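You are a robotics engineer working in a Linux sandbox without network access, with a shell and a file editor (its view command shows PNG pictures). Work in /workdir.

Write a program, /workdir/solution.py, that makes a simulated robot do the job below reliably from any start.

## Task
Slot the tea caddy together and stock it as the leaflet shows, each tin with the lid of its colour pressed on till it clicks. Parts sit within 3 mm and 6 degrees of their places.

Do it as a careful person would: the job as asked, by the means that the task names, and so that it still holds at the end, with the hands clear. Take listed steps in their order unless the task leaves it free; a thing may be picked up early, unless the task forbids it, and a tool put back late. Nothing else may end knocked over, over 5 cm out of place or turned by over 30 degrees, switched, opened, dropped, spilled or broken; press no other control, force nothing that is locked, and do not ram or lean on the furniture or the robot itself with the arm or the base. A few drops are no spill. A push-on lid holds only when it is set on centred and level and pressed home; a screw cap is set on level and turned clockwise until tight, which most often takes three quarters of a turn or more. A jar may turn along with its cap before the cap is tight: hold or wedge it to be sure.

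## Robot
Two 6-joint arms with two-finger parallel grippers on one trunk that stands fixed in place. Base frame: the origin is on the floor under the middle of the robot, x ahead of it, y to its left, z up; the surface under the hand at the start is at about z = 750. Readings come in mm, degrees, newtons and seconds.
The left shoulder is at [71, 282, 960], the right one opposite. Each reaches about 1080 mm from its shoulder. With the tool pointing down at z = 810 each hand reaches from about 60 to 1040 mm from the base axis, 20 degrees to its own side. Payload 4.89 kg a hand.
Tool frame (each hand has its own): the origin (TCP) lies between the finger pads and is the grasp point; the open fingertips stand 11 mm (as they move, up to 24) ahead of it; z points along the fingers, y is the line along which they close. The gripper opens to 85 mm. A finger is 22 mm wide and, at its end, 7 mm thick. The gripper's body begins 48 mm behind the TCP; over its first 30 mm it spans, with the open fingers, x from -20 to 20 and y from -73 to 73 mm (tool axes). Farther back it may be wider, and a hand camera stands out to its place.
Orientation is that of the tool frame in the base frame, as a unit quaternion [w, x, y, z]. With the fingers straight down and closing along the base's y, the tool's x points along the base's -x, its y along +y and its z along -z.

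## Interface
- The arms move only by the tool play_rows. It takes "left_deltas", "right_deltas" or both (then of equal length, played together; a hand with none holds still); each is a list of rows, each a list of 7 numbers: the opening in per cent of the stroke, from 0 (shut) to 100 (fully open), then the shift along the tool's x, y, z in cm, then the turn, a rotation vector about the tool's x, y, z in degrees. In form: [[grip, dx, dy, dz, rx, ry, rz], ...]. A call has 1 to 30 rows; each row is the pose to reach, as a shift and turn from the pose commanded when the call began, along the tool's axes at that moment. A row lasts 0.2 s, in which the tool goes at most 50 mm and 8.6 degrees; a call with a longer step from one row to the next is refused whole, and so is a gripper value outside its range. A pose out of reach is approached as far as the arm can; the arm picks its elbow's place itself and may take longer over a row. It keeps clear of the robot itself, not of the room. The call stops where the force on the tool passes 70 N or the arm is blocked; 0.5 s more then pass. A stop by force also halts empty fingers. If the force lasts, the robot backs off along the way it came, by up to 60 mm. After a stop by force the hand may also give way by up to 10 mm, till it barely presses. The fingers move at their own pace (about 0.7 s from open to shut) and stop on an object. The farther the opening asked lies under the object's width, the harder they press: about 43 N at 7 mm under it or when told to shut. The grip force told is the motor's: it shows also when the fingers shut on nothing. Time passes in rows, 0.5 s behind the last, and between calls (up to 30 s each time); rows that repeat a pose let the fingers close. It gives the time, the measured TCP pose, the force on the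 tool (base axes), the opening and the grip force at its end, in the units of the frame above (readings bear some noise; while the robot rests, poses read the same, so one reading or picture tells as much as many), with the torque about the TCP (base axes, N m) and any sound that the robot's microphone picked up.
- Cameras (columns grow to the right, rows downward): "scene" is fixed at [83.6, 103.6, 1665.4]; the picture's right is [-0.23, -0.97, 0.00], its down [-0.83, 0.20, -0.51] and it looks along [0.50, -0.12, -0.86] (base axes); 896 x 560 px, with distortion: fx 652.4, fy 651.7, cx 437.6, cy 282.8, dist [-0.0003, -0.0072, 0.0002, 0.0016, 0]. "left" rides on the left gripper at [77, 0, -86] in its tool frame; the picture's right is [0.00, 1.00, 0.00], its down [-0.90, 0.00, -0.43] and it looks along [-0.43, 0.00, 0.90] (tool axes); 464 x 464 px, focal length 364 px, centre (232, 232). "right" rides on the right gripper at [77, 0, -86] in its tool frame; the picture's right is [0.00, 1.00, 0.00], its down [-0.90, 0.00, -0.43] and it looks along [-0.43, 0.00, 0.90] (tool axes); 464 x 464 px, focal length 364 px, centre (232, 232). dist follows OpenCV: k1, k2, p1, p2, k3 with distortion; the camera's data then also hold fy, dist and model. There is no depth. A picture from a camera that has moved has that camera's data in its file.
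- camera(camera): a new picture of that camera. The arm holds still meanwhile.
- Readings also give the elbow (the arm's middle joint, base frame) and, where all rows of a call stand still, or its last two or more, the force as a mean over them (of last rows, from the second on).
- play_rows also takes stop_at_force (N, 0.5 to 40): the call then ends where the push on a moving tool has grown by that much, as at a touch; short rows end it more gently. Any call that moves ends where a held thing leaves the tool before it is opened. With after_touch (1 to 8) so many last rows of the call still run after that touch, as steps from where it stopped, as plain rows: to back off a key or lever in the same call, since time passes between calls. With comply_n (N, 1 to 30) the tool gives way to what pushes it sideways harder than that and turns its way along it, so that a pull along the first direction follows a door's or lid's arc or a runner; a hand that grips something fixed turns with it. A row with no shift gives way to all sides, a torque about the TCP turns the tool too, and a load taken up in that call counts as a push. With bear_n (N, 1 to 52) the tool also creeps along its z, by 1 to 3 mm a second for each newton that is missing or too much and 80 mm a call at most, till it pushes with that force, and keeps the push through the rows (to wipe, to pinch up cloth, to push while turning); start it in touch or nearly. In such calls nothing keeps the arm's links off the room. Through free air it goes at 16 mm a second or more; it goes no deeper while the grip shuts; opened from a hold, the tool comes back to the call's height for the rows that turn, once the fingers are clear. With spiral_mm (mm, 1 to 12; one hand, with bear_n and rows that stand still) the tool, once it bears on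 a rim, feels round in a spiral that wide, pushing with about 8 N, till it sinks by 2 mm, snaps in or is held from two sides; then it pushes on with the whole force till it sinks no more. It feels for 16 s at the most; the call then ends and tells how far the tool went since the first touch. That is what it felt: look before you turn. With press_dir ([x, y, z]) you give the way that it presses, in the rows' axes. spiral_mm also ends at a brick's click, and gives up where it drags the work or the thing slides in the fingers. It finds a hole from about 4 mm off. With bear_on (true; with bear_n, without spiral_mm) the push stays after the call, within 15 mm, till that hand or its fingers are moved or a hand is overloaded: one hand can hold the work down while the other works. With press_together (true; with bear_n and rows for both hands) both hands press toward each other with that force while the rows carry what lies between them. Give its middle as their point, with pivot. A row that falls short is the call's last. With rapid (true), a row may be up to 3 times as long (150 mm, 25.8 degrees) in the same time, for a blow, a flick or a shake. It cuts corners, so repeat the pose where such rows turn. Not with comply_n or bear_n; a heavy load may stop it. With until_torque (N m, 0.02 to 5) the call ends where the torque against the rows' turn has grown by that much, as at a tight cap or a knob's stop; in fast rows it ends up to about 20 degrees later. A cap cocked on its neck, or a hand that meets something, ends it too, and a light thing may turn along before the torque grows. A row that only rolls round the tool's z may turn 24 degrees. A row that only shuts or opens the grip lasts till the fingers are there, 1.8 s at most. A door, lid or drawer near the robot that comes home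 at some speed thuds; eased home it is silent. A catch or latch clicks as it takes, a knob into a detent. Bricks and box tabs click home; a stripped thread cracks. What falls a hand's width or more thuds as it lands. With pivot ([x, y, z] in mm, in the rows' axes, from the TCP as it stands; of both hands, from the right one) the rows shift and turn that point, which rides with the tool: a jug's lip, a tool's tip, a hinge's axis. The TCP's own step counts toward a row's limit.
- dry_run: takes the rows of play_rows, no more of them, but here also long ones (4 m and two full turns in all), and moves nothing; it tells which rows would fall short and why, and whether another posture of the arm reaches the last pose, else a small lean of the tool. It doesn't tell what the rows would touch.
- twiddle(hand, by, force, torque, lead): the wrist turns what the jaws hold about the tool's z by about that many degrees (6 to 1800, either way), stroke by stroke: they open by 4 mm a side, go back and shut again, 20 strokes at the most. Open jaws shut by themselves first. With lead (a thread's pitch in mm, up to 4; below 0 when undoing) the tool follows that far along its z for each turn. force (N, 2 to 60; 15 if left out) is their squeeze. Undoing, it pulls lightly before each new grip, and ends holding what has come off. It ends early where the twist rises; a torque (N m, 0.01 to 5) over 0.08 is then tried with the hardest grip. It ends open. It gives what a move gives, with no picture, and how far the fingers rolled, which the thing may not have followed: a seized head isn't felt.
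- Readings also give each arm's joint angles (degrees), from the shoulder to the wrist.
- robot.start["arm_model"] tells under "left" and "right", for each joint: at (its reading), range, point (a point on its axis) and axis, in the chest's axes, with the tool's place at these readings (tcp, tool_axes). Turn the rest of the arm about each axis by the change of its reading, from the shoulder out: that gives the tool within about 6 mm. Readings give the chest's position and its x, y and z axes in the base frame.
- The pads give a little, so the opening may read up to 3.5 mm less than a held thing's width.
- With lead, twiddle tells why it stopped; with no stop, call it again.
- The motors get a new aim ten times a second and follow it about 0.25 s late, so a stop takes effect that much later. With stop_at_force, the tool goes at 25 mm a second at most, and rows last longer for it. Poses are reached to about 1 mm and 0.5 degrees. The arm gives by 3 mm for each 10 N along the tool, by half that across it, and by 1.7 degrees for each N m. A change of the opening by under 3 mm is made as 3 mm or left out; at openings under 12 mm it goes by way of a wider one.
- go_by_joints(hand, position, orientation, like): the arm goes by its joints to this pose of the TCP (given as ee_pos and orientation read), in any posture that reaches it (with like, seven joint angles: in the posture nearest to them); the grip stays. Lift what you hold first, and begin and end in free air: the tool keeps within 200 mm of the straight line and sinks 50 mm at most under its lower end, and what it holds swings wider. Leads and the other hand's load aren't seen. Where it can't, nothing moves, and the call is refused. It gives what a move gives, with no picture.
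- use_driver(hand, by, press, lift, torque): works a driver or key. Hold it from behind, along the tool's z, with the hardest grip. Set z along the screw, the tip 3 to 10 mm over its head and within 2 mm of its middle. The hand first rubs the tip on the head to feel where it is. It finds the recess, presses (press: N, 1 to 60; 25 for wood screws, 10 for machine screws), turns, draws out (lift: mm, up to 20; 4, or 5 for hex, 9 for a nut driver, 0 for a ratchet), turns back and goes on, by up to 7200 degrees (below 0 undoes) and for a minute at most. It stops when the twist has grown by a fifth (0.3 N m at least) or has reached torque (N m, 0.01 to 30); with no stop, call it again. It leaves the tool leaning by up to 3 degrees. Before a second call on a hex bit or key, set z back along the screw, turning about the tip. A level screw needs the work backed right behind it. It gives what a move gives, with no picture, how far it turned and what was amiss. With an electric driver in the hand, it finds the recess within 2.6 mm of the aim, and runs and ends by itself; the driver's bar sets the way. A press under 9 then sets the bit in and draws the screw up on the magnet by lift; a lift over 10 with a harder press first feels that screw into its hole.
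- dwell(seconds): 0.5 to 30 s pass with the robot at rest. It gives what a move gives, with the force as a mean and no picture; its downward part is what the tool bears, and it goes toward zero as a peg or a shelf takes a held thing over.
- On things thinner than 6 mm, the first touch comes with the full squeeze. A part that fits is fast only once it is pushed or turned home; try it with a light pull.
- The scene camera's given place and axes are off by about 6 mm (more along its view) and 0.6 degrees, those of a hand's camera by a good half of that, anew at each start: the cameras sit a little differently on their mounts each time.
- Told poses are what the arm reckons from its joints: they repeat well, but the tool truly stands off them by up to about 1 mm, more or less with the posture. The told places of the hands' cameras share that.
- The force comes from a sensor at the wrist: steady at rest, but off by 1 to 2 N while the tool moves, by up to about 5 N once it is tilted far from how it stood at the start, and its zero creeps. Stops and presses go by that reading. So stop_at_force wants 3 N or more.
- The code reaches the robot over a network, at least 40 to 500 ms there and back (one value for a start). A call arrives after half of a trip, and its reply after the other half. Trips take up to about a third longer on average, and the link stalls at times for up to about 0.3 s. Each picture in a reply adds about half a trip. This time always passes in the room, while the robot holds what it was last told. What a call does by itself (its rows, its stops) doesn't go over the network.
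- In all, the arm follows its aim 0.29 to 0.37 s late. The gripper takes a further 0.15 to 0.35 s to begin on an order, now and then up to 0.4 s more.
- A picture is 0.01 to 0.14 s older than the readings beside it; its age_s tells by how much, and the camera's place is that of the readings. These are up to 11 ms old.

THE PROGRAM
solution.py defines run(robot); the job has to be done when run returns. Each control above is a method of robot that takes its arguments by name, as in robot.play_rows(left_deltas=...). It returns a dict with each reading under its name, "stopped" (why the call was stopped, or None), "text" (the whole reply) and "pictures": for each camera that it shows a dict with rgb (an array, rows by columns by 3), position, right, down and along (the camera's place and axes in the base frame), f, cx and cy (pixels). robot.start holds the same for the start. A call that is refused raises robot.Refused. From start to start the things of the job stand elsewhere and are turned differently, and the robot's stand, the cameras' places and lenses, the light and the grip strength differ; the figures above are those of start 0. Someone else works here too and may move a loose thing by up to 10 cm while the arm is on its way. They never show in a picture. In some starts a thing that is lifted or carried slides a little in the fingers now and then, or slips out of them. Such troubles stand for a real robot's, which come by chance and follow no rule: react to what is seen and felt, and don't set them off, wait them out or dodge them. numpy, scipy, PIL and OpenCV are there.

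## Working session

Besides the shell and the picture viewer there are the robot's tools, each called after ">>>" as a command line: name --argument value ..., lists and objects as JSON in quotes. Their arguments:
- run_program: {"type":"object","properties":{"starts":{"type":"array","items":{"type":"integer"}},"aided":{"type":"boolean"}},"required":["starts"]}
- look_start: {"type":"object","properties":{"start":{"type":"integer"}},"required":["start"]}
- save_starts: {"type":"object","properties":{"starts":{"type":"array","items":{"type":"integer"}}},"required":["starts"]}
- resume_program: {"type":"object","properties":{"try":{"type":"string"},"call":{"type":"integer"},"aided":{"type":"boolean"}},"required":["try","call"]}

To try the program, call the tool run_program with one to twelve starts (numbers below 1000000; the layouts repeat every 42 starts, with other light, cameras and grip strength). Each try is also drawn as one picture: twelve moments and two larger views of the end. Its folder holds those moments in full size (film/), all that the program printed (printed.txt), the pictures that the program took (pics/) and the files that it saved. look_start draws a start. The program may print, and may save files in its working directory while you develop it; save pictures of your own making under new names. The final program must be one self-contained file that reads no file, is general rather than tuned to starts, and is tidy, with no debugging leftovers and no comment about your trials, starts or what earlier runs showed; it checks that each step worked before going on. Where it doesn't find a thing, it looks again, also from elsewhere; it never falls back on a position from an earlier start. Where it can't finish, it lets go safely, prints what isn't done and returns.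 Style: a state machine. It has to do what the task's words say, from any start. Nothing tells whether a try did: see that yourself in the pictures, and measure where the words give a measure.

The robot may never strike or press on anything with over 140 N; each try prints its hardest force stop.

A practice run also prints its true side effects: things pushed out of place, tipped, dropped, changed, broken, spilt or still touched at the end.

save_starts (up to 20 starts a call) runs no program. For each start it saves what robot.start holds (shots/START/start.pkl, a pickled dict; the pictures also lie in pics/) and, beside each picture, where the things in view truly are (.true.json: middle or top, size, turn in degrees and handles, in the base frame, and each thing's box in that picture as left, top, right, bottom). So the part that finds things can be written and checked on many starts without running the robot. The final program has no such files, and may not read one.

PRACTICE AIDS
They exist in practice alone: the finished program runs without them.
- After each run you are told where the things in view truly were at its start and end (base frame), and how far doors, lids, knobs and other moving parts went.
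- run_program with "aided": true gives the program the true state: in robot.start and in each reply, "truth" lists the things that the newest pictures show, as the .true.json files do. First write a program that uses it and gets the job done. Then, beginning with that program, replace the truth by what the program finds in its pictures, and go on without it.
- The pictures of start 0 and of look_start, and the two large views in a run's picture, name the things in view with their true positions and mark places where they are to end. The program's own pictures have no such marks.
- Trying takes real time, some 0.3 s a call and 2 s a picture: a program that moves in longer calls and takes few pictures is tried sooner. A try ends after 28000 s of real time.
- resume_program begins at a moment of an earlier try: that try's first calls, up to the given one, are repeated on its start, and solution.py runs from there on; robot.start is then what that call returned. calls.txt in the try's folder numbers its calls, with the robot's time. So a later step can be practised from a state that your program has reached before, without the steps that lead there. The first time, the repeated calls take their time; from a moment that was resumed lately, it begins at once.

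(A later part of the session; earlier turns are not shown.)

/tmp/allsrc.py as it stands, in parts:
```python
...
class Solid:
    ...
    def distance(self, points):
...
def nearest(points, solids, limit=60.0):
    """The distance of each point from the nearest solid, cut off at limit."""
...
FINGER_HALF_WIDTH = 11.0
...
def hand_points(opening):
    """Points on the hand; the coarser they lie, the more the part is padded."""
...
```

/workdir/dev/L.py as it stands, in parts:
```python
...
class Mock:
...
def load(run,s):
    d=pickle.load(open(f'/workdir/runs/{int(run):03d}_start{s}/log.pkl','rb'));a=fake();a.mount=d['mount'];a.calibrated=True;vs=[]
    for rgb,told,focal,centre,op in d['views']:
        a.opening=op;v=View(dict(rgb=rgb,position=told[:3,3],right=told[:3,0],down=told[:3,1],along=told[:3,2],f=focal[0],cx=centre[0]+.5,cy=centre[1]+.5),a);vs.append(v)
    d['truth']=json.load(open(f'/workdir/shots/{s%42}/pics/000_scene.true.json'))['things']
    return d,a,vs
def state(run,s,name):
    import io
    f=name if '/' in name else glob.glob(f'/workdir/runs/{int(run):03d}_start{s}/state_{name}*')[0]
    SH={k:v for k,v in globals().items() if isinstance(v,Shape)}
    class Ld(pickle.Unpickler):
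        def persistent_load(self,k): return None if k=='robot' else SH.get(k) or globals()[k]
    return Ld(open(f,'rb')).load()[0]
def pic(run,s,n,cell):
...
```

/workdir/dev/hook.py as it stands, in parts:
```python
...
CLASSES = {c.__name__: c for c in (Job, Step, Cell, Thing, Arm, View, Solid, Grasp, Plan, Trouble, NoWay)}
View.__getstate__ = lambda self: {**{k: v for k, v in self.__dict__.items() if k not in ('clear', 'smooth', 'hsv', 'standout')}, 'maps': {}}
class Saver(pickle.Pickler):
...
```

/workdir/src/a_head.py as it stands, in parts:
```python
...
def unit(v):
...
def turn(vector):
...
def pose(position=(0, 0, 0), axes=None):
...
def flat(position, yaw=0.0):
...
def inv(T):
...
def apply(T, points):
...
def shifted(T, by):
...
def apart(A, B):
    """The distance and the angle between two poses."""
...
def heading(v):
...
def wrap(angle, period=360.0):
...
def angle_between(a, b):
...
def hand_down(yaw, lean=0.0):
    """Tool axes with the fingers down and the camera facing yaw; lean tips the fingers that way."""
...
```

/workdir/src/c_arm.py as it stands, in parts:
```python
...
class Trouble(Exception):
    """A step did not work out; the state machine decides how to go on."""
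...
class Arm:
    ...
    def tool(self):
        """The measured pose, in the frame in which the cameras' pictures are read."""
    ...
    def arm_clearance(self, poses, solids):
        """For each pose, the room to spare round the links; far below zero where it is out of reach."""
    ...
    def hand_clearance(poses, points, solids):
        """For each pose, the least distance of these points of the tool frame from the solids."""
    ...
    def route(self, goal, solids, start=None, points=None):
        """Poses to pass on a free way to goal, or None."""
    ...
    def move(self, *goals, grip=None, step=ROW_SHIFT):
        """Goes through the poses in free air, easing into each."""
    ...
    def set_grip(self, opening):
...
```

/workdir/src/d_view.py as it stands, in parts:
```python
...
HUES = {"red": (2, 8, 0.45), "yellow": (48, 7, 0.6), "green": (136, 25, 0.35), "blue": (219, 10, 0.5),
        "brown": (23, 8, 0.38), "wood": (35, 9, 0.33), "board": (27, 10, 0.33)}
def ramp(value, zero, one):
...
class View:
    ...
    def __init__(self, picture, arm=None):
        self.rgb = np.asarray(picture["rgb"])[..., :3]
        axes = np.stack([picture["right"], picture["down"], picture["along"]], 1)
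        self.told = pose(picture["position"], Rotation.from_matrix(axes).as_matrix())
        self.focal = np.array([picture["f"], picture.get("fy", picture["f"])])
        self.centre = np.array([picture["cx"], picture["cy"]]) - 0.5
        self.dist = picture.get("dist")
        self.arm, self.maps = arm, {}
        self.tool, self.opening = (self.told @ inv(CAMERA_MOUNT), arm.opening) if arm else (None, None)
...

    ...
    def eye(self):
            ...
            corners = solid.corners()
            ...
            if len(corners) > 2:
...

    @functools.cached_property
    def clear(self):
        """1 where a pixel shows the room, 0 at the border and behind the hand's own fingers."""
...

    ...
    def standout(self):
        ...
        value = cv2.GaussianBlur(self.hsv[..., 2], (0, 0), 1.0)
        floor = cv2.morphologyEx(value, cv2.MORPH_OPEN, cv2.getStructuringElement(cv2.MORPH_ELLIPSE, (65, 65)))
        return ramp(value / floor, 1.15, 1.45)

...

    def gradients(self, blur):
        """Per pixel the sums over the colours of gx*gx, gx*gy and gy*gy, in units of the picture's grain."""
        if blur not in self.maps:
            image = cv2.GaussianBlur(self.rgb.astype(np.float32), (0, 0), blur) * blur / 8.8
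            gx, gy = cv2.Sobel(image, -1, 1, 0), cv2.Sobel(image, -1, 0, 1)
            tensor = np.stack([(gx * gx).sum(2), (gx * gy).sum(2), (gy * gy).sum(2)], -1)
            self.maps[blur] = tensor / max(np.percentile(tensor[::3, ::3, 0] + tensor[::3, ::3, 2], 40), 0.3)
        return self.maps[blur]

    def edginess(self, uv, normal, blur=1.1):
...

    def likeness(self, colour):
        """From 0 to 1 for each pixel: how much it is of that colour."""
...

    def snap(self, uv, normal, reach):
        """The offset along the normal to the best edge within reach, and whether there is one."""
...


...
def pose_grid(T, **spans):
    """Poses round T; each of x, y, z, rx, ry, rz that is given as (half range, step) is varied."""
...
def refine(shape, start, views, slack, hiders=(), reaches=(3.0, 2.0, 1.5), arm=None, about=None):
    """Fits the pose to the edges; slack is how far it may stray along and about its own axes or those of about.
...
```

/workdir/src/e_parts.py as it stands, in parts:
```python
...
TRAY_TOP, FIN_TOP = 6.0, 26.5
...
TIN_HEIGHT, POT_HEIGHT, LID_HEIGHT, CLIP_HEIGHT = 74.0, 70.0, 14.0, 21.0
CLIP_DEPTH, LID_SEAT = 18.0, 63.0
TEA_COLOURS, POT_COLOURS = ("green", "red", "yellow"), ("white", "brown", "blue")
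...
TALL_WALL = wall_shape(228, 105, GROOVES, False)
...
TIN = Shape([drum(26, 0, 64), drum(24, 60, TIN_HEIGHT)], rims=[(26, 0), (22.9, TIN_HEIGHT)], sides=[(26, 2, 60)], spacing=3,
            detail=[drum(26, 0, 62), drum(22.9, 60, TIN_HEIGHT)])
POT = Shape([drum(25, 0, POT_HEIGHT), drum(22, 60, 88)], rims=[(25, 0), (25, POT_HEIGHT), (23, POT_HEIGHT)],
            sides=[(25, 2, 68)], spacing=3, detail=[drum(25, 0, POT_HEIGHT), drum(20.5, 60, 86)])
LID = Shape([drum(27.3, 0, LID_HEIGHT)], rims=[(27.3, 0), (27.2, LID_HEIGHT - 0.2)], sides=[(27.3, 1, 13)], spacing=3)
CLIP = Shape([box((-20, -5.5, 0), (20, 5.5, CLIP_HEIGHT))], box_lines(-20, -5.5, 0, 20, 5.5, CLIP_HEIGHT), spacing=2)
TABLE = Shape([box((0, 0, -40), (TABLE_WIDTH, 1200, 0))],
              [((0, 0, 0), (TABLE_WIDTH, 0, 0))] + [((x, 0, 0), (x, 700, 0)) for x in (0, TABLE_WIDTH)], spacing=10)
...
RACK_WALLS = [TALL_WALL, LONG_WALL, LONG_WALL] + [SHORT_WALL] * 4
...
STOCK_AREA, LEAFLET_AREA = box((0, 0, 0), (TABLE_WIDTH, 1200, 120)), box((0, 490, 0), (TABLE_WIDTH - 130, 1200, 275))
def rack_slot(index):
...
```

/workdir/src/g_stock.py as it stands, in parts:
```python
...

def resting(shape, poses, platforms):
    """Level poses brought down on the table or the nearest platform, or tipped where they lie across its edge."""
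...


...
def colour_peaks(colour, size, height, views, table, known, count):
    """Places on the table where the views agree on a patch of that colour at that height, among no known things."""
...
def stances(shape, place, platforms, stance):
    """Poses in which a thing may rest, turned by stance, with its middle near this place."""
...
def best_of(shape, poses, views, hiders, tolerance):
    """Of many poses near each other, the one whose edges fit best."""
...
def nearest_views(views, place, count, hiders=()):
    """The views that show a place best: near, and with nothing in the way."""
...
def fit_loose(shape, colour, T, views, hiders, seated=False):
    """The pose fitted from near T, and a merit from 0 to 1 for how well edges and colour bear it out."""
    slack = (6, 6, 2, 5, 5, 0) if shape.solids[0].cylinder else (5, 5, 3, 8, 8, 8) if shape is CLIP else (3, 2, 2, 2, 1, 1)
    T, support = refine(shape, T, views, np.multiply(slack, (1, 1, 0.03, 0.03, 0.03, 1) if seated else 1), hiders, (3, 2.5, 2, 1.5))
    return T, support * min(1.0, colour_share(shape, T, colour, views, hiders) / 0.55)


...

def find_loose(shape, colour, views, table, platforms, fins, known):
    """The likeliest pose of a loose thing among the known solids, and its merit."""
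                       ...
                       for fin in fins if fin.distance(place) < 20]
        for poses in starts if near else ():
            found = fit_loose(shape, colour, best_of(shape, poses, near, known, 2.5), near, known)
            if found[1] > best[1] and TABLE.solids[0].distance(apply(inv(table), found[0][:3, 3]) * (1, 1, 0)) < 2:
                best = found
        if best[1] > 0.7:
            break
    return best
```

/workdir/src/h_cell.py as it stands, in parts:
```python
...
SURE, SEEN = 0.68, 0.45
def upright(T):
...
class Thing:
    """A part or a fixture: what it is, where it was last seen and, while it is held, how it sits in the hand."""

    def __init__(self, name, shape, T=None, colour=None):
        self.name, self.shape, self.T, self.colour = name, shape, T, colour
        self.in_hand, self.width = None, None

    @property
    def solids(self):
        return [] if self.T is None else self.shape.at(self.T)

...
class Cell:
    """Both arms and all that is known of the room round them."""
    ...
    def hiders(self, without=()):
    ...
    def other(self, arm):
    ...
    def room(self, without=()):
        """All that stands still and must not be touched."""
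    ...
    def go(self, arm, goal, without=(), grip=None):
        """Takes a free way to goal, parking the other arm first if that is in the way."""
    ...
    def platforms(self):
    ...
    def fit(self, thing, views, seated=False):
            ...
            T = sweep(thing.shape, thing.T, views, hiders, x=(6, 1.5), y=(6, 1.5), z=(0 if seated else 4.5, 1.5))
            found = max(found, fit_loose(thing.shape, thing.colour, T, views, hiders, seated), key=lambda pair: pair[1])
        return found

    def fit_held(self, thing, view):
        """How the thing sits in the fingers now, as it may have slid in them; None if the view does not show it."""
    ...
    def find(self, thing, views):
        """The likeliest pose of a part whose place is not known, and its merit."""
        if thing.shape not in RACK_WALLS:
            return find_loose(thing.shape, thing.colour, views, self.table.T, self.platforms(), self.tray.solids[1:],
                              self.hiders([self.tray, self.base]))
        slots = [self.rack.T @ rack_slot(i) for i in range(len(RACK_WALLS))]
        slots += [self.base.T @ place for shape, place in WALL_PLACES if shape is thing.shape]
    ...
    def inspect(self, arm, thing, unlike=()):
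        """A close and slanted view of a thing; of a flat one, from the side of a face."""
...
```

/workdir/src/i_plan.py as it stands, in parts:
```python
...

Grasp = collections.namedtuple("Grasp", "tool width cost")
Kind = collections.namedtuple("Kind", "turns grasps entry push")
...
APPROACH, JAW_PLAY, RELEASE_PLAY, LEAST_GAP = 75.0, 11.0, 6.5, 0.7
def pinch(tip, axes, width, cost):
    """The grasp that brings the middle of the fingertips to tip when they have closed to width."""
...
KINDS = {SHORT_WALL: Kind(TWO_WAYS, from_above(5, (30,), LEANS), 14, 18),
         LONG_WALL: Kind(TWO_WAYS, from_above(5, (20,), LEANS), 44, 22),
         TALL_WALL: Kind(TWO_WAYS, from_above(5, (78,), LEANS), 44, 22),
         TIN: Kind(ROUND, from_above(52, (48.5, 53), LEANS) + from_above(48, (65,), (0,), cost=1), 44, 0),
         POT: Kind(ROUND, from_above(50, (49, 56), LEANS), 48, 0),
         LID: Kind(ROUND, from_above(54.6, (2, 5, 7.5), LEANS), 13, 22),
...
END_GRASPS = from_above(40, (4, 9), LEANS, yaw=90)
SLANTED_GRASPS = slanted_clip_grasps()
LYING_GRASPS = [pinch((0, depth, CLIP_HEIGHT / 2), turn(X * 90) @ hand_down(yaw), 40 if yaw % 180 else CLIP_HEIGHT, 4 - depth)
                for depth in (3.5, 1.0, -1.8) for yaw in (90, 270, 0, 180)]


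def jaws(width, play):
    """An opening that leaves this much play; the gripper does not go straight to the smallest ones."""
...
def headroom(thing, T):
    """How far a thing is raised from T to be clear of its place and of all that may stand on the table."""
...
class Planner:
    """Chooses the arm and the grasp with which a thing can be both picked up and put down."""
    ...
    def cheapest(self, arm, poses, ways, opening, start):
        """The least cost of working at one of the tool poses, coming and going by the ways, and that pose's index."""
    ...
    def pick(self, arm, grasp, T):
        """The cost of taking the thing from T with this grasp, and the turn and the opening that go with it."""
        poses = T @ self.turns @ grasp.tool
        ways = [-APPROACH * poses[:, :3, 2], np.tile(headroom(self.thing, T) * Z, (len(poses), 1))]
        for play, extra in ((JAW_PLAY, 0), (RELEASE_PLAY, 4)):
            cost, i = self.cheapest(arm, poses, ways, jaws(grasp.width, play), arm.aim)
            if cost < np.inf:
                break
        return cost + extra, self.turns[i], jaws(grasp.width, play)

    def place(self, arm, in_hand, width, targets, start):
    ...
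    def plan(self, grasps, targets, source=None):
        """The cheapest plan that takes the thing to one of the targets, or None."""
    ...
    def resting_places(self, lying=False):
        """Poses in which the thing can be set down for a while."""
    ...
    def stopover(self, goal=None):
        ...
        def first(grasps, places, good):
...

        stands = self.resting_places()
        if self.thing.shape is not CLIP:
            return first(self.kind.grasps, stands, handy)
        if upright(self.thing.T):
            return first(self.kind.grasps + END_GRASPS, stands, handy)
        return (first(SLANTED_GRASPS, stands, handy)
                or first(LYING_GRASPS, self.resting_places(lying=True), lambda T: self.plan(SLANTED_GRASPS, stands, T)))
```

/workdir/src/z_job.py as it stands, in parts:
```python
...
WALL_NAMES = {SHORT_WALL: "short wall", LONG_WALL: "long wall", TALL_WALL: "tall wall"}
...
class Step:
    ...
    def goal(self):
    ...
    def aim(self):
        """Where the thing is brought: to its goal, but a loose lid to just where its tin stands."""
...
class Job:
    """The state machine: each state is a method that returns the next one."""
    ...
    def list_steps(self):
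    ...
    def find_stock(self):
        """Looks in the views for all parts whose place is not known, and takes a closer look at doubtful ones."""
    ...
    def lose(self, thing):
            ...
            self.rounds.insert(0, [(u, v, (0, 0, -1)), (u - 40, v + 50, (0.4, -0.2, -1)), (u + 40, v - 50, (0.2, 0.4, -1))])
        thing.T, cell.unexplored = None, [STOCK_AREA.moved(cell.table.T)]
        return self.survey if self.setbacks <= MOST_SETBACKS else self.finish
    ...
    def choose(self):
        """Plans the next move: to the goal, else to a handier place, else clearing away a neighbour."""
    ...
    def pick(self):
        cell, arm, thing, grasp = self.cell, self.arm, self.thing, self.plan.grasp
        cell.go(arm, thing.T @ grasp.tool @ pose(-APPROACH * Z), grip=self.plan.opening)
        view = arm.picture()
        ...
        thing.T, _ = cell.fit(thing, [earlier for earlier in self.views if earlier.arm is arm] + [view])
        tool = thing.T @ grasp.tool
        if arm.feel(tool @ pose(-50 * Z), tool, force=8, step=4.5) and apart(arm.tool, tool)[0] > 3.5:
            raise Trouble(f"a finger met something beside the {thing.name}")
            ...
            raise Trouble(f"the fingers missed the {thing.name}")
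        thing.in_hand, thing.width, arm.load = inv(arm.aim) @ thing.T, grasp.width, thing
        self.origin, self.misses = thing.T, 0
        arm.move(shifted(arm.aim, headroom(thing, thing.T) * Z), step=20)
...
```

```bash
cd /workdir; free -m; nproc; df -h . | tail -1; ls runs | grep 014; ls runs/014_start5 runs/014_start4 2>&1 | head -30; cat runs/014_start4/log.txt runs/014_start15/log.txt runs/014_start20/log.txt | cut -c1-150; cat /sys/fs/cgroup/memory.max /sys/fs/cgroup/memory.events 2>/dev/null
```

```text
               total        used        free      shared  buff/cache   available
Mem:            3984         354        3490          13         360        3630
Swap:              0           0           0
2
/dev/vda        252G  2.3G   79G   3% /
014_start10
014_start11
014_start12
014_start14
014_start15
014_start20
014_start4
014_start5
014_start7
014_start8
runs/014_start4:
calls.txt
film
film.png
log.txt
pics
printed.txt
solution.py
state_034_find_stock.pkl
state_076_find_stock.pkl
state_084_sight.pkl

runs/014_start5:
log.txt
pics
printed.txt
solution.py
state_035_find_stock.pkl
find_caddy None call 0 pic 0 t 0 
   calibrate left [0.8, -0.4, 3.8, 0.4, -0.0, -0.1] [0.0, 0.0, 0.0]
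survey None call 18 pic 9 t 32 None
   find green lid 16 0.97 ([660.0, 267.1, 0.2], 1)
   find red lid 16 0.92 ([375.0, 29.5, 3.6], 7)
   find yellow lid 16 0.92 ([521.2, 121.0, 6.1], 1)
   find green tin 16 0.88 ([489.2, 214.1, 7.0], 0)
   find red tin 16 0.92 ([513.2, 320.3, 6.9], 0)
   find yellow tin 16 0.89 ([393.3, 218.1, 7.3], 0)
   find white pot 16 0.63 ([596.6, 473.7, 0.7], 5)
   find white pot 17 0.62 ([596.7, 473.7, 0.9], 6)
   find white pot 18 0.57 ([596.6, 473.5, 1.5], 7)
   find white pot 19 0.52 ([597.3, 474.4, -0.9], 8)
   find brown pot 19 0.93 ([426.0, 454.3, 0.6], 0)
   find blue pot 19 0.91 ([404.3, 299.2, 6.9], 0)
   find white name clip 19 0.88 ([528.7, 27.7, 6.4], 89)
   find brown name clip 19 0.46 ([302.2, 211.0, 30.3], 97)
   find brown name clip 20 0.37 ([303.1, 212.5, 25.0], 84)
   find brown name clip 21 0.33 ([298.5, 79.5, 18.3], 3)
   find brown name clip 22 0.33 ([298.8, 79.2, 19.4], 7)
   find blue name clip 22 0.93 ([449.2, 145.3, 5.8], 1)
survey None call 48 pic 23 t 114 None
   find brown name clip 33 0.31 ([215.5, 218.7, 25.2], 98)
   find brown name clip 34 0.34 ([302.1, 217.5, 27.2], 91)
   find brown name clip 35 0.34 ([302.1, 217.5, 27.2], 91)
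   find brown name clip 36 0.37 ([308.6, 218.7, 20.5], 9)
find_caddy None call 0 pic 0 t 0 
   calibrate left [0.2, 2.4, 0.1, -0.2, -0.1, 0.2] [0.0, 0.0, 0.0]
survey None call 18 pic 9 t 29 None
   find green lid 16 0.94 ([574.0, 129.3, 5.9], 1)
   find red lid 16 0.94 ([653.5, 102.1, 0.0], 2)
   find yellow lid 16 0.98 ([600.7, 425.0, 1.1], 2)
   find green tin 16 0.89 ([489.1, 214.1, 6.9], 0)
   find red tin 16 0.94 ([599.3, 205.2, 7.2], 0)
   find yellow tin 16 0.89 ([415.0, 200.2, 7.6], 0)
   find white pot 16 0.95 ([493.8, 476.9, 1.0], 0)
   find brown pot 16 0.8 ([481.3, 110.1, 6.8], 0)
   find blue pot 16 0.85 ([375.7, 343.2, 5.2], 10)
   find white name clip 16 0.91 ([654.9, 288.1, 0.0], 1)
   find brown name clip 16 0.39 ([275.9, 151.8, 25.7], 85)
   find brown name clip 17 0.44 ([275.9, 151.6, 27.3], 86)
   find brown name clip 18 0.37 ([278.2, 184.3, 27.5], 97)
   find brown name clip 19 0.33 ([202.1, 143.0, 18.3], 0)
   find blue name clip 19 0.84 ([501.6, 46.1, 5.6], 6)
survey None call 41 pic 20 t 94 None
   find brown name clip 30 0.33 ([275.7, 152.3, 25.4], 84)
   find brown name clip 31 0.38 ([274.9, 152.3, 27.4], 96)
   find brown name clip 32 0.37 ([253.6, 114.1, 28.5], 99)
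   find brown name clip 33 0.31 ([202.4, 145.4, 18.3], 1)
find_caddy None call 0 pic 0 t 0 
   calibrate left [1.6, 3.5, -7.9, 0.2, -0.2, -0.1] [0.0, 0.0, 0.0]
survey None call 18 pic 9 t 33 None
   find green lid 16 0.96 ([661.3, 252.3, -0.3], 2)
   find red lid 16 0.96 ([616.2, 479.5, -0.3], 2)
   find yellow lid 16 0.83 ([481.3, 33.1, 4.0], 7)
   find green tin 16 0.92 ([489.4, 214.5, 6.5], 0)
   find red tin 16 0.91 ([615.6, 152.2, 6.3], 0)
   find yellow tin 16 0.96 ([411.3, 121.1, 6.8], 0)
   find white pot 16 0.95 ([457.7, 434.3, 0.8], 0)
   find brown pot 16 0.91 ([495.4, 349.2, 4.9], 9)
   find blue pot 16 0.9 ([412.4, 323.4, 6.1], 0)
   find white name clip 16 0.44 ([570.6, 70.3, 16.0], 1)
   find white name clip 17 0.43 ([379.8, 65.6, 3.5], 86)
   find white name clip 18 0.95 ([656.4, 29.5, -1.6], 1)
   find brown name clip 18 0.34 ([144.0, 192.2, 25.4], 79)
   find brown name clip 19 0.36 ([274.9, 183.2, 24.0], 85)
   find brown name clip 20 0.36 ([72.3, 103.8, 25.0], 99)
   find brown name clip 21 0.34 ([159.7, 153.9, 20.3], 83)
   find blue name clip 21 0.92 ([507.2, 134.6, 5.2], 1)
survey None call 45 pic 22 t 115 None
   find brown name clip 32 0.37 ([280.8, 209.7, 25.1], 85)
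   find brown name clip 33 0.39 ([277.5, 213.7, 22.3], 94)
   find brown name clip 34 0.36 ([301.7, 209.0, 27.8], 96)
   find brown name clip 35 0.36 ([201.4, 86.9, 24.8], 79)
```

View /workdir/dev/o.png

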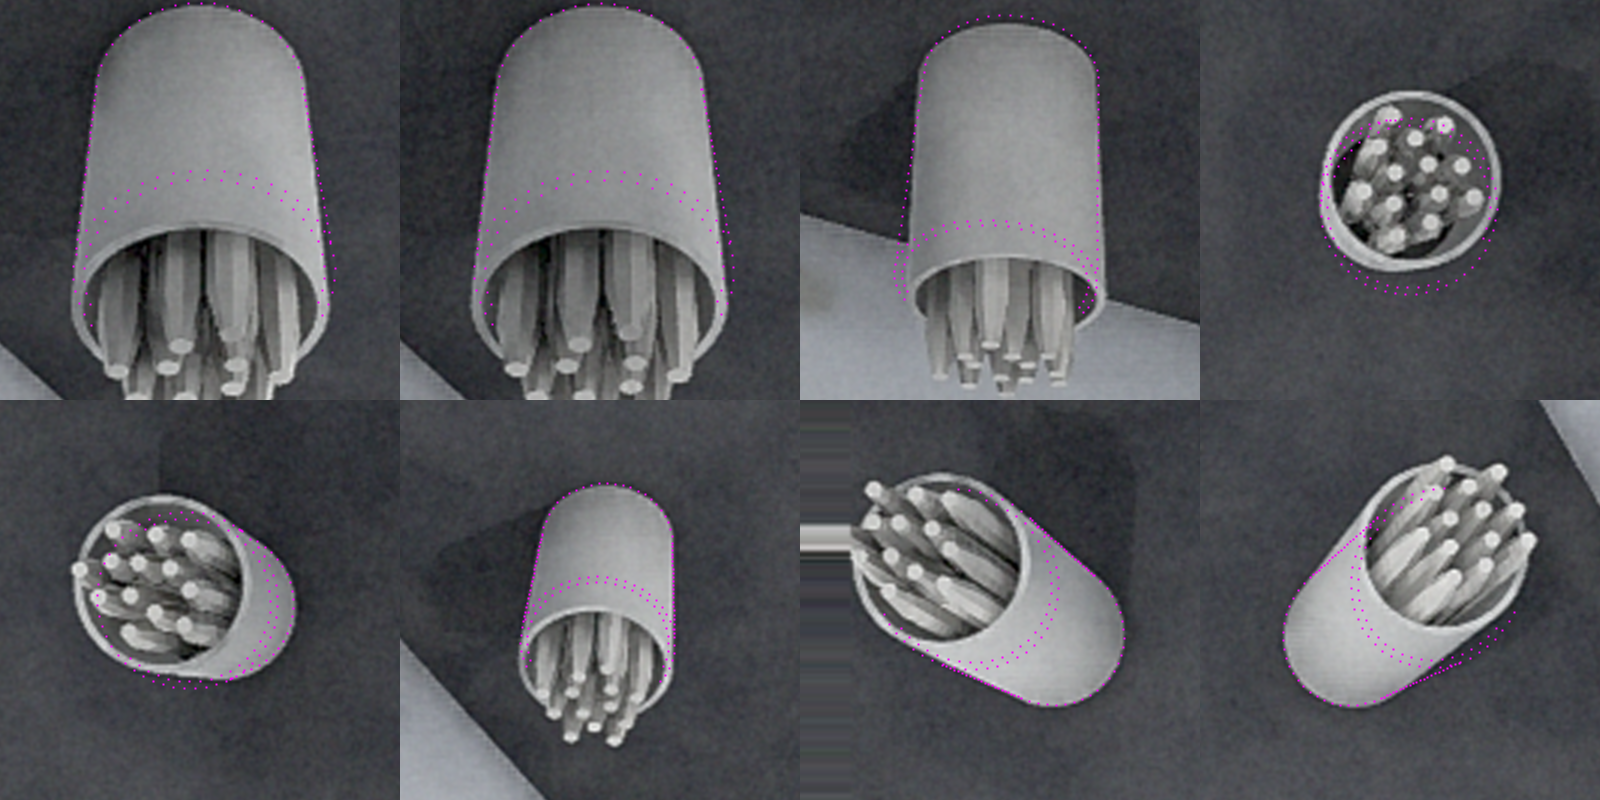

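```bash
cd /workdir; python - <<'E'
def sub(f,a,b):
    s=open(f).read(); assert s.count(a)>=1,(f,a); open(f,'w').write(s.replace(a,b,1))
f='src/d_view.py'
sub(f,"self.arm, self.maps = arm, {}","self.arm = arm")
sub(f,'''    @functools.cached_property
    def smooth(self):''','''    @property
    @functools.lru_cache(maxsize=8)
    def smooth(self):''')
sub(f,'''    def gradients(self, blur):
        """Per pixel the sums over the colours of gx*gx, gx*gy and gy*gy, in units of the picture's grain."""
        if blur not in self.maps:
            image = cv2.GaussianBlur(self.rgb.astype(np.float32), (0, 0), blur) * blur / 8.8
            gx, gy = cv2.Sobel(image, -1, 1, 0), cv2.Sobel(image, -1, 0, 1)
            tensor = np.stack([(gx * gx).sum(2), (gx * gy).sum(2), (gy * gy).sum(2)], -1)
            self.maps[blur] = tensor / max(np.percentile(tensor[::3, ::3, 0] + tensor[::3, ::3, 2], 40), 0.3)
        return self.maps[blur]
''','''    @functools.lru_cache(maxsize=18)
    def gradients(self, blur):
        """Per pixel the sums over the colours of gx*gx, gx*gy and gy*gy, in units of the picture's grain."""
        image = cv2.GaussianBlur(self.rgb.astype(np.float32), (0, 0), blur) * np.float32(blur / 8.8)
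        gx, gy = cv2.Sobel(image, -1, 1, 0), cv2.Sobel(image, -1, 0, 1)
        tensor = cv2.merge([cv2.transform(product, np.ones((1, 3))) for product in (gx * gx, gx * gy, gy * gy)])
        return tensor / np.float32(max(np.percentile(tensor[::3, ::3, 0] + tensor[::3, ::3, 2], 40), 0.3))
''')
sub(f,'''    @functools.cached_property
    def hsv(self):''','''    @property
    @functools.lru_cache(maxsize=20)
    def hsv(self):''')
sub(f,'''    @functools.cached_property
    def standout(self):''','''    @property
    @functools.lru_cache(maxsize=20)
    def standout(self):''')
s=open(f).read();i=s.index('    def likeness(');k=s.index('    def snap(')
s=s[:i]+'''    @functools.lru_cache(maxsize=20)
    def likeness(self, colour):
        """From 0 to 1 for each pixel: how much it is of that colour."""
        hue, saturation, value = cv2.split(self.hsv)
        if colour == "white":
            level = float(np.percentile(value[self.clear > 0], 25))
            return ramp(saturation, 0.24, 0.14) * ramp(value, min(1.5 * level, 0.24), min(3.6 * level, 0.6))
        middle, spread, strength = HUES[colour]
        return (ramp(np.abs(wrap(hue - middle)), 1.6 * spread, spread) * ramp(saturation, 0.55 * strength, strength)
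                * ramp(value * saturation, 0.02, 0.04))

'''+s[k:]
s=s.replace("cv2.getStructuringElement(cv2.MORPH_ELLIPSE, (65, 65))","np.ones((61, 61), np.uint8)")
open(f,'w').write(s)
f='src/g_stock.py'
sub(f,'''        for poses in starts if near else ():
            found = fit_loose(shape, colour, best_of(shape, poses, near, known, 2.5), near, known)
            if found[1]''','''        for poses in starts if near else ():
            T = best_of(shape, poses, near, known, 2.5)
            found = fit_loose(shape, colour, T, near, known)
            if 0.3 < found[1] < 0.8:
                poses = poses + ((found[0] - poses.mean(0))[:3, 3] * (1, 1, 0) @ np.eye(4)[:3])[:, None] * (0, 0, 0, 1)
            if found[1]''') if 0 else None
s=open(f).read();i=s.index('def find_loose(')
s=s[:i]+'''def fit_near(shape, colour, place, views, platforms, fins, known):
    """The likeliest pose of a loose thing whose middle is near this place, and its merit."""
    starts = [stances(shape, place, platforms, stance) for stance in [np.eye(3)] + [turn(X * 90)] * (shape is CLIP)]
    if shape is CLIP:
        starts += [pose_grid(fin.T @ pose((0, 0, FIN_TOP / 2 - CLIP_DEPTH)), x=(8, 2), z=(2, 2))
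                   for fin in fins if fin.distance(place) < 20]
    return max((fit_loose(shape, colour, best_of(shape, poses, views, known, 2.5), views, known) for poses in starts), key=merit_of)


def find_loose(shape, colour, views, table, platforms, fins, known):
    """The likeliest pose of a loose thing among the known solids, and its merit."""
    size, height = 2 * shape.solids[0].half[0], min(2 * shape.solids[0].half[2], 20)
    height = POT_HEIGHT + 5 if shape is POT and colour == "white" else height
    best = None, 0.0
    for place in colour_peaks(colour, size, height, views, table, known, 8):
        near = nearest_views(views, place + height * Z, 5, known)
        found = fit_near(shape, colour, place, near, platforms, fins, known) if near else best
        if near and 0.3 < found[1] < 0.8:
            middle = apply(found[0], shape.solids[0].T[:3, 3])
            found = max(found, fit_near(shape, colour, middle, near, platforms, fins, known), key=merit_of)
        if found[1] > best[1] and TABLE.solids[0].distance(apply(inv(table), found[0][:3, 3]) * (1, 1, 0)) < 2:
            best = found
        if best[1] > 0.7:
            break
    return best

'''
s=s.replace('''def resting(''','''def merit_of(found):
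    return found[1]


def resting(''',1)
open(f,'w').write(s)
f='src/h_cell.py'
s=open(f).read().replace("key=lambda pair: pair[1]","key=merit_of");open(f,'w').write(s)
sub(f,'''            return find_loose(thing.shape, thing.colour, views, self.table.T, self.platforms(), self.tray.solids[1:],
                              self.hiders([self.tray, self.base]))
''','''            def search(*searched):
                return find_loose(thing.shape, thing.colour, views, self.table.T, self.platforms(), self.tray.solids[1:],
                                  self.hiders(searched))

            found = search(self.tray)
            if found[1] < SEEN and thing.handled:
                T, merit = search(self.tray, self.base, self.rack)
                found = (T, merit) if merit > SURE else found
            return found
''')
sub(f,"        self.in_hand, self.width = None, None\n","        self.in_hand, self.width, self.handled = None, None, False\n")
sub('src/z_job.py',"        thing.T, cell.unexplored = None, [STOCK_AREA","        thing.T, thing.handled, cell.unexplored = None, True, [STOCK_AREA")
s=open('src/h_cell.py').read().replace('handled','strayed');open('src/h_cell.py','w').write(s)
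s=open('src/z_job.py').read().replace('handled','strayed');open('src/z_job.py','w').write(s)
sub('dev/hook.py',"View.__getstate__ = lambda self: {**{k: v for k, v in self.__dict__.items() if k not in ('clear', 'smooth', 'hsv', 'standout')}, 'maps': {}}","View.__getstate__ = lambda self: {k: v for k, v in self.__dict__.items() if k != 'clear'}")
sub('dev/L.py',"    return Ld(open(f,'rb')).load()[0]","""    j=Ld(open(f,'rb')).load()[0]
    for p in j.cell.parts: p.__dict__.setdefault('strayed',False)
    for v in j.views: v.__dict__.setdefault('held',[])
    return j""")
E
cat > dev/t23.py <<'E'
from L import *
import resource
def test(f):
    s=int(f.split('start')[1].split('/')[0]);j=state(0,0,f);c=j.cell;t0=time.time();out=[]
    tr=json.load(open(f'/workdir/shots/{s%42}/pics/000_scene.true.json'))['things'];off=c.base.T[:3,3]+10*Z-tr[0]['centre']
    for p in c.parts[7:]:
        T,m=c.find(p,j.views);p.T=T if m>SEEN else None
        t=[o for o in tr if o['name']==p.name.replace(' tin',' tea tin')]
        e=np.linalg.norm(apply(T,Z*{TIN:37,POT:44,CLIP:10.5,LID:7}[p.shape])-off-t[0]['centre']) if t and T is not None else 0
        if m<.72 or e>3: out.append(f'{p.name} {m:.2f} e{e:.1f}')
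    Saver=None
    pickle.dump((c.base.T,c.table.T,c.tray.T,c.rack.T,c.leaflet.T,[p.T for p in c.parts[7:]]),open(f'/tmp/w{s}.pkl','wb'))
    print(s,*out,f'{time.time()-t0:.0f}s',resource.getrusage(0).ru_maxrss//1000,'MB',sep=' | ',flush=True)
for a in sys.argv[1:]:
    for d in sorted(glob.glob(f'/workdir/runs/{a}*')):
        fs=sorted(glob.glob(d+'/state_*find_stock.pkl'))
        if fs: test(fs[0])
E
cd dev; python t23.py 014
```

```text
10 | 8s | 289 | MB
11 | white pot 0.80 e3.2 | white name clip 0.69 e0.7 | brown name clip 0.69 e0.9 | 10s | 319 | MB
12 | green tin 0.72 e0.7 | brown pot 0.64 e1.0 | 9s | 328 | MB
14 | 5s | 328 | MB
15 | brown name clip 0.69 e0.5 | 6s | 328 | MB
20 | 9s | 333 | MB
4 | 5s | 333 | MB
5 | 4s | 333 | MB
7 | 5s | 333 | MB
8 | 5s | 333 | MB
```

```bash
cd /workdir/dev; python - <<'E'
import pickle,glob,os
for f in glob.glob('/tmp/world*.pkl'):
    s=f[10:-4]
    if not os.path.exists(f'/tmp/w{s}.pkl'):
        B,F,Y,R,L,Ts=pickle.load(open(f,'rb'))
        if len(Ts)==12: pickle.dump((B,F,Y,R,L,[Ts[k] for k in (0,1,2,3,4,5,8,7,6,11,10,9)]),open(f'/tmp/w{s}.pkl','wb'))
E
mkdir -p worlds; cp /tmp/w[0-9]*.pkl worlds/; sed -i "s#/tmp/w{s}.pkl#/workdir/dev/worlds/w{s}.pkl#" t23.py
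cat > t17.py <<'E'
from L import *
import L
def setup(s):
    B,F,Y_,R,Lf,Ts=pickle.load(open(f'/workdir/dev/worlds/w{s}.pkl','rb'));m=Mock(s);j=Job(m);c=j.cell
    c.base.T,c.table.T,c.tray.T,c.rack.T,c.leaflet.T=B,F,flat((*Y_[:2,3],F[2,3]),heading(Y_[:3,0])),R,Lf;c.unexplored=[];c.left.calibrated=True
    c.parts=[Thing(WALL_NAMES[sh],sh,R@rack_slot(i),'wood') for i,sh in enumerate(RACK_WALLS)]
    L.read_leaflet=lambda *a:(TEA_COLOURS,POT_COLOURS)
    j.list_steps()
    for p,T in zip(c.parts[7:],Ts): p.T=T
    return m,j,c
def test(s,flip=False):
  m,j,c=setup(s);c.calibrate=lambda arm:setattr(arm,'calibrated',True);out=[];t0=time.time()
  for p in c.parts[16:]:
      if flip and not upright(p.T): p.T=p.T@pose(CLIP_HEIGHT*Z,turn(X*180));out.append('FLIP')
  if flip and not out: return
  for st in j.steps:
    j.step=st;n=0
    while not st.done:
        n+=1;j.thing=st.thing
        try:
            if n>6: raise Trouble('loop')
            c.inspect(c.left,j.thing)
            r=j.choose()
            while r.__name__=='sight':
                if st.tries>12: raise Trouble('tries')
                r=j.choose()
            th,p,a=j.thing,j.plan,j.arm;k=KINDS[th.shape]
            c.go(a,th.T@p.grasp.tool@pose(-APPROACH*Z),grip=p.opening);a.move(th.T@p.grasp.tool,grip=p.grasp.width)
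            lean=angle_between(a.aim[:3,2],-Z)
            th.in_hand,th.width,a.load=inv(p.grasp.tool),p.grasp.width,th;a.move(shifted(a.aim,headroom(th,th.T)*Z))
            D=j.destination;c.go(a,shifted(D@p.grasp.tool,headroom(th,D)*Z));th.T=D;th.in_hand=a.load=None;a.set_grip(jaws(p.grasp.width,RELEASE_PLAY))
            c.inspect(a,th);st.done=j.final
            if (not j.final and th.shape is not TALL_WALL) or a is c.right or p.cost>12 or lean>31: out.append(f"{th.name.split()[0][:2]}{th.name.split()[-1][:2]}{'' if j.final else '*'}{'R' if a is c.right else ''}:{p.cost:.0f}"+(f"/{lean:.0f}" if lean>5 else ''))
        except Trouble as e:
            out.append(f'[{st.thing.name}: {e}]');c.left.load=c.right.load=None;st.thing.in_hand=None;st.thing.T=st.goal;st.done=True
  print(s,' '.join(out),round(time.time()-t0),flush=True)
if __name__=='__main__':
    for s in sys.argv[1:]: test(int(s));test(int(s),True)
E
ls worlds; (timeout 570 python t17.py 0 1 2 3 4 5 6 7 8 9 10 > /tmp/a.txt 2>&1 & timeout 570 python t17.py 20 11 12 13 14 15 17 19 22 29 > /tmp/b.txt 2>&1; wait); cat /tmp/a.txt /tmp/b.txt
```

```text
w0.pkl
w1.pkl
w10.pkl
w11.pkl
w12.pkl
w13.pkl
w14.pkl
w15.pkl
w17.pkl
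w19.pkl
w2.pkl
w20.pkl
w22.pkl
w29.pkl
w3.pkl
w4.pkl
w5.pkl
w6.pkl
w7.pkl
w8.pkl
w9.pkl
0 whcl*:7/39 yeli:13 22
0 FLIP whcl*:12/7 whcl*:8/35 yeli:13 23
1 yeli:12/33 blpo:13/48 20
2  21
3 whcl*R:17/16 whcl*:11/35 reti*:10/38 blclR:12/29 yeti:12/39 41
3 FLIP whcl*:7/30 reti*:10/38 blclR:18/29 yeti:12/39 30
4 whcl*:11 whcl*:8/35 27
4 FLIP whcl*:11 whcl*:7/45 28
5 brcl*:8/28 blclR:17/17 reti:12/38 yeli:12/33 28
5 FLIP brcl*:11/7 brcl*:8/45 blclR:17/17 reti:12/38 yeli:12/33 28
6 blcl:15/29 reli:16/39 whpoR:19/38 blpo:13/48 22
7 whcl*R:16/44 brclR:7 blclR:9 grtiR:7 reti:12/38 reliR:13/22 whpoR:10/15 brpoR:7 blpoR:7 24
7 FLIP whcl*R:33/46 brclR:7 blclR:9 grtiR:7 reti:12/38 reliR:13/22 whpoR:10/15 brpoR:7 blpoR:7 23
8 whcl:12/29 blcl*:5 24
9 whcl*:9/25 reti:15/38 grli:13/36 26
9 FLIP whcl*:11/10 whcl*:7/45 reti:15/38 grli:13/36 27
10 reti*:7/15 blcl:21/28 yeti:11/35 24
20 whcl:16/29 19
11  20
12 whcl*R:25/15 [brown name clip: the left arm finds no free way] blclR:10/17 grtiR:7 retiR:12/27 grliR:11/10 whpoR:9/16 blpoR:12/28 25
12 FLIP whcl*R:25/15 brcl*:11 brcl*:8/35 blclR:10/17 grtiR:7 retiR:12/27 grliR:11/10 whpoR:9/16 blpoR:12/28 31
13 whcl*:7/40 blclR:17/17 grliR:12/29 whpoR:9/15 26
13 FLIP whcl*:11/5 whcl*:11/25 blclR:17/17 grliR:12/29 whpoR:9/15 28
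14 whcl*:7/43 yeli:12/30 25
14 FLIP whcl*:12 whcl*:8/45 yeli:12/30 27
15 reti*:10/38 whcl*R:20/28 brclR:8 blclR:28/48 grtiR:7 grliR:10 reliR:12/17 yeliR:12/17 brpoR:7 29
17 yeli:13/43 whpo:13/48 brpoR:18/20 blpoR:13/28 24
19 whcl*R:16/43 [brown name clip: the brown name clip cannot be got at] grtiR:7 grliR:11/17 whpoR:13/25 brpoR:12/28 44
19 FLIP whcl*R:19/37 [brown name clip: the brown name clip cannot be got at] grtiR:7 grliR:11/17 whpoR:13/25 brpoR:12/28 41
22 brcl*R:18/30 blclR:9 grtiR:7 grliR:12/31 reliR:12/16 yeliR:14/30 whpoR:10/15 blpoR:7 24
29 whcl:13/30 blclR:14 grtiR:7 retiR:12/29 blpo*R:7 grliR:13/30 brpo:11/38 26
```

```bash
cd /workdir/dev; cat > t24.py <<'E'
from t17 import *
for s in (19,12):
    m,j,c=setup(s);th=[p for p in c.parts if p.name=='brown name clip'][0]
    for st in j.steps[:8]: st.thing.T=st.goal;st.done=True
    F=inv(c.table.T);print(s,th.T[:3,3],apply(F,th.middle),heading((F@th.T)[:3,0]),(F@th.T)[:3,2],[(p.name,round(p.solids[0].distance(th.middle))) for p in c.parts if p.solids[0].distance(th.middle)<90])
    P=Planner(c,th)
    for arm in c.arms:
        print(arm.hand,np.linalg.norm((arm.shoulder-th.middle)[:2]))
        for nm,gs in (('face',KINDS[CLIP].grasps[:27:3]),('end',END_GRASPS[:9]),('slant',SLANTED_GRASPS[::2]),('lie',LYING_GRASPS[:4])):
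            o=[]
            for g in gs:
                for t in P.turns:
                    T=th.T@t@g.tool
                    if T[2,2]<-.3: o.append((int(arm.arm_clearance(T,P.room)[0]),int(arm.hand_clearance(T,hand_points(round(g.width+11)),P.room)[0])))
            if max([a for a,b in o]+[-1000])>-1000: print(' ',nm,*[f'{a}/{b}' if a>-1000 else '-' for a,b in o])
E
python t24.py
```

```text
19 [1024.15  -85.2   746.69] [612.64 462.64   8.27] -13.266786881209011 [-0.06 -0.07  1.  ] [('brown name clip', -6)]
left 1087.4814385968793
right 1019.758477030129
  end - - - - - - -16/0 - - -16/0 -22/-3 - - -22/0 -60/-12 - - -60/-7
  slant -17/-1 - -16/-2 - -12/-2 - -12/-2 - -57/-8 - -58/-8 - -53/-18 - -52/-18 - -77/-20 - -77/-23 -
12 [ 541.71 -280.83  755.3 ] [403.7   24.3    5.58] -36.31616337399273 [-0.59 -0.81  0.02] [('red lid', 72), ('brown name clip', -6)]
left 845.9241329565282
  end 4/-3 4/-3 18/-1 18/-1 48/0 48/0
  slant 5/1 6/2 13/2 16/4 41/2 44/5 50/3 50/5 50/2 50/5
  lie 50/-2 50/-2 50/-2 50/-2
right 490.87914037918387
  end - 20/-3 - 40/-1 - 50/0
  lie - 50/-2 50/-2 50/-2
```

View /workdir/shots/19/pics/000_scene.png

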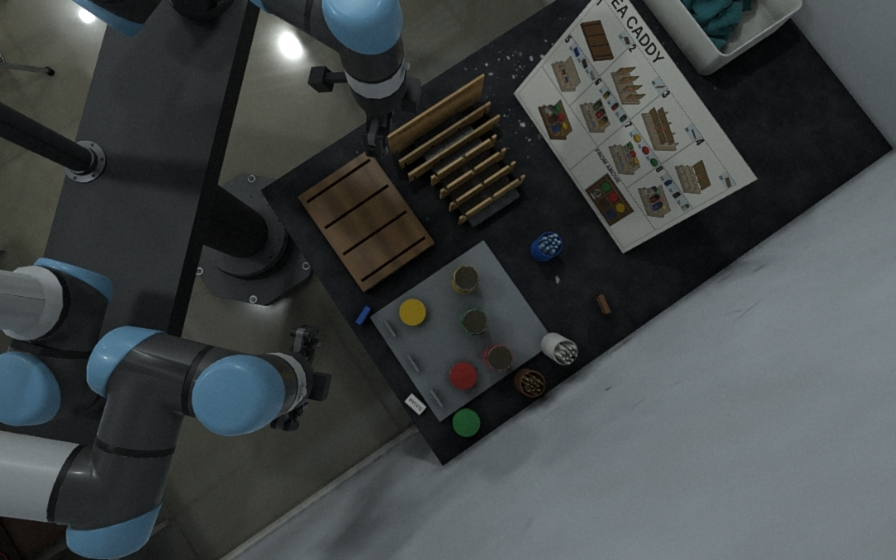

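```bash
cd /workdir; python - <<'E'
def sub(f,a,b):
    s=open(f).read(); assert s.count(a)>=1,(f,a); open(f,'w').write(s.replace(a,b,1))
f='src/i_plan.py'
sub(f,'''Grasp = collections.namedtuple("Grasp", "tool width cost")''','''Grasp = collections.namedtuple("Grasp", "tool width cost twist", defaults=[0.0])''')
sub(f,'''LYING_GRASPS = [pinch((0, depth, CLIP_HEIGHT / 2), turn(X * 90) @ hand_down(yaw), 40 if yaw % 180 else CLIP_HEIGHT, 4 - depth)
                for depth in (3.5, 1.0, -1.8) for yaw in (90, 270, 0, 180)]
''','''LYING_GRASPS = [pinch((0, depth - FINGER_HALF_WIDTH * abs(np.sin(np.radians(lean))), CLIP_HEIGHT / 2),
                      turn(X * 90) @ hand_down(yaw, lean), 40 if yaw % 180 else CLIP_HEIGHT, 4 - depth + abs(lean) / 6)
                for depth in (3.5, 1.0) for yaw in (90, 270, 0, 180) for lean in LEANS[:5]]
# The fingers come askew to a standing clip and turn it square as they shut.
TWISTING_GRASPS = [grasp._replace(twist=twist, cost=grasp.cost + abs(twist) / 5)
                   for grasp in from_above(11, (4,), LEANS) for twist in (22, -22, 42, -42)]
''')
sub(f,'''        poses = T @ self.turns @ grasp.tool
        ways = [-APPROACH * poses[:, :3, 2], np.tile(headroom(self.thing, T) * Z, (len(poses), 1))]
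        for play, extra in ((JAW_PLAY, 0), (RELEASE_PLAY, 4)):
            cost, i = self.cheapest(arm, poses, ways, jaws(grasp.width, play), arm.aim)
            if cost < np.inf:
                break
        return cost + extra, self.turns[i], jaws(grasp.width, play)
''','''        poses = T @ self.turns @ flat((0, 0, 0), grasp.twist) @ grasp.tool
        ways = [-APPROACH * poses[:, :3, 2], np.tile(headroom(self.thing, T) * Z, (len(poses), 1))]
        span = grasp.width + 2 * self.thing.shape.solids[0].half[0] * abs(np.sin(np.radians(grasp.twist)))
        for play, extra in ((JAW_PLAY, 0), (RELEASE_PLAY, 4)):
            cost, i = self.cheapest(arm, poses, ways, jaws(span, play), arm.aim)
            if cost < np.inf:
                break
        return cost + extra, self.turns[i], jaws(span, play)
''')
sub(f,'''            return first(self.kind.grasps + END_GRASPS, stands, handy)
''','''            free = nearest(self.thing.middle, cell.tray.solids[1:]) > 25
            return first(self.kind.grasps + END_GRASPS + TWISTING_GRASPS * int(free), stands, handy)
''')
sub(f,"        stands = self.resting_places()\n","        cell, stands = self.cell, self.resting_places()\n")
f='src/z_job.py'
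sub(f,"        cell.go(arm, thing.T @ grasp.tool @ pose(-APPROACH * Z), grip=self.plan.opening)","        twist = flat((0, 0, 0), grasp.twist)\n        cell.go(arm, thing.T @ twist @ grasp.tool @ pose(-APPROACH * Z), grip=self.plan.opening)")
sub(f,"        tool = thing.T @ grasp.tool\n","        tool = thing.T @ twist @ grasp.tool\n")
sub(f,"        thing.in_hand, thing.width, arm.load = inv(arm.aim) @ thing.T, grasp.width, thing\n","        thing.T = thing.T @ twist\n        thing.in_hand, thing.width, arm.load = inv(arm.aim) @ thing.T, grasp.width, thing\n")
f='src/h_cell.py'
sub(f,'''    def fit_held(''','''    def grounded(self, thing, T, merit, views):
        """The pose and merit of a loose thing, made to rest flat on the table or the tray if the views allow that."""
        up = T[:3, np.abs(T[2, :3]).argmax()]
        up = up * np.sign(up[2])
        level = pose(T[:3, 3], turn(unit(np.cross(up, Z)) * angle_between(up, Z)) @ T[:3, :3])
        rest = resting(thing.shape, level, self.platforms())[0]
        if thing.shape in RACK_WALLS or apart(rest, level)[1] > 0.1 or abs(rest[2, 3] - level[2, 3]) > 5 or up[2] < 0.98:
            return T, merit
        found = fit_loose(thing.shape, thing.colour, rest, views, self.hiders([thing]), seated=True)
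        return found if found[1] > merit - 0.08 else (T, merit)

    def fit_held(''')
sub(f,'''key=merit_of)
        return found

    def grounded''','''key=merit_of)
        return found if seated else self.grounded(thing, *found, views)

    def grounded''')
sub(f,'''                found = (T, merit) if merit > SURE else found
            return found
''','''                found = (T, merit) if merit > SURE else found
            if found[0] is None:
                return found
            return self.grounded(thing, *found, nearest_views(views, found[0][:3, 3] + 20 * Z, 5, self.hiders([self.tray])))
''')
f='src/g_stock.py'
sub(f,'''    T, support = refine(shape, T, views, np.multiply(slack, (1, 1, 0.03, 0.03, 0.03, 1) if seated else 1), hiders, (3, 2.5, 2, 1.5))
''','''    about = pose(T[:3, 3]) if seated else T
    T, support = refine(shape, T, views, (5, 5, 0.1, 0.1, 0.1, slack[5]) if seated else slack, hiders, (3, 2.5, 2, 1.5), about=about)
''')
sub('dev/t17.py',"c.go(a,th.T@p.grasp.tool@pose","th.T=th.T@flat((0,0,0),p.grasp.twist);c.go(a,th.T@p.grasp.tool@pose")
E
cd dev; cat > t24.py <<'E'
from t17 import *
import traceback
og=Cell.go
def go(c,arm,goal,without=(),grip=None):
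    try: og(c,arm,goal,without,grip)
    except NoWay:
        o=c.other(arm)
        if grip or arm.load: print('noway',arm.hand,arm.aim[:3,3],goal[:3,3],goal[:3,2],arm.load and arm.load.name,o.aim[:3,3],arm.arm_clearance([arm.aim,goal],c.room()),arm.arm_clearance([arm.aim,goal],o.solids()),arm.route(goal,c.room()) is None)
        raise
Cell.go=go
test(12);test(19)
E
python t24.py; python t23.py 014
```

```text
noway left [ 484.81 -294.88  853.94] [ 466.02 -291.94  830.04] [ 0.68  0.1  -0.72] None [ 331.99 -546.69 1120.  ] [50.   25.17] [ 50.   -13.23] False
12 whcl*R:25/15 [brown name clip: the left arm finds no free way] blclR:10/17 grtiR:7 retiR:12/27 grliR:11/10 whpoR:9/16 blpoR:12/28 27
19 whcl*R:16/43 [brown name clip: the brown name clip cannot be got at] grtiR:7 grliR:11/17 whpoR:13/25 brpoR:12/28 45
10 | white name clip 0.71 e0.8 | 9s | 288 | MB
11 | white pot 0.80 e3.2 | white name clip 0.70 e0.5 | 11s | 316 | MB
12 | brown pot 0.61 e0.2 | 10s | 330 | MB
14 | 6s | 330 | MB
15 | brown name clip 0.65 e0.6 | 7s | 330 | MB
20 | 9s | 333 | MB
4 | 6s | 333 | MB
5 | 5s | 333 | MB
7 | 5s | 333 | MB
8 | 9s | 334 | MB
```

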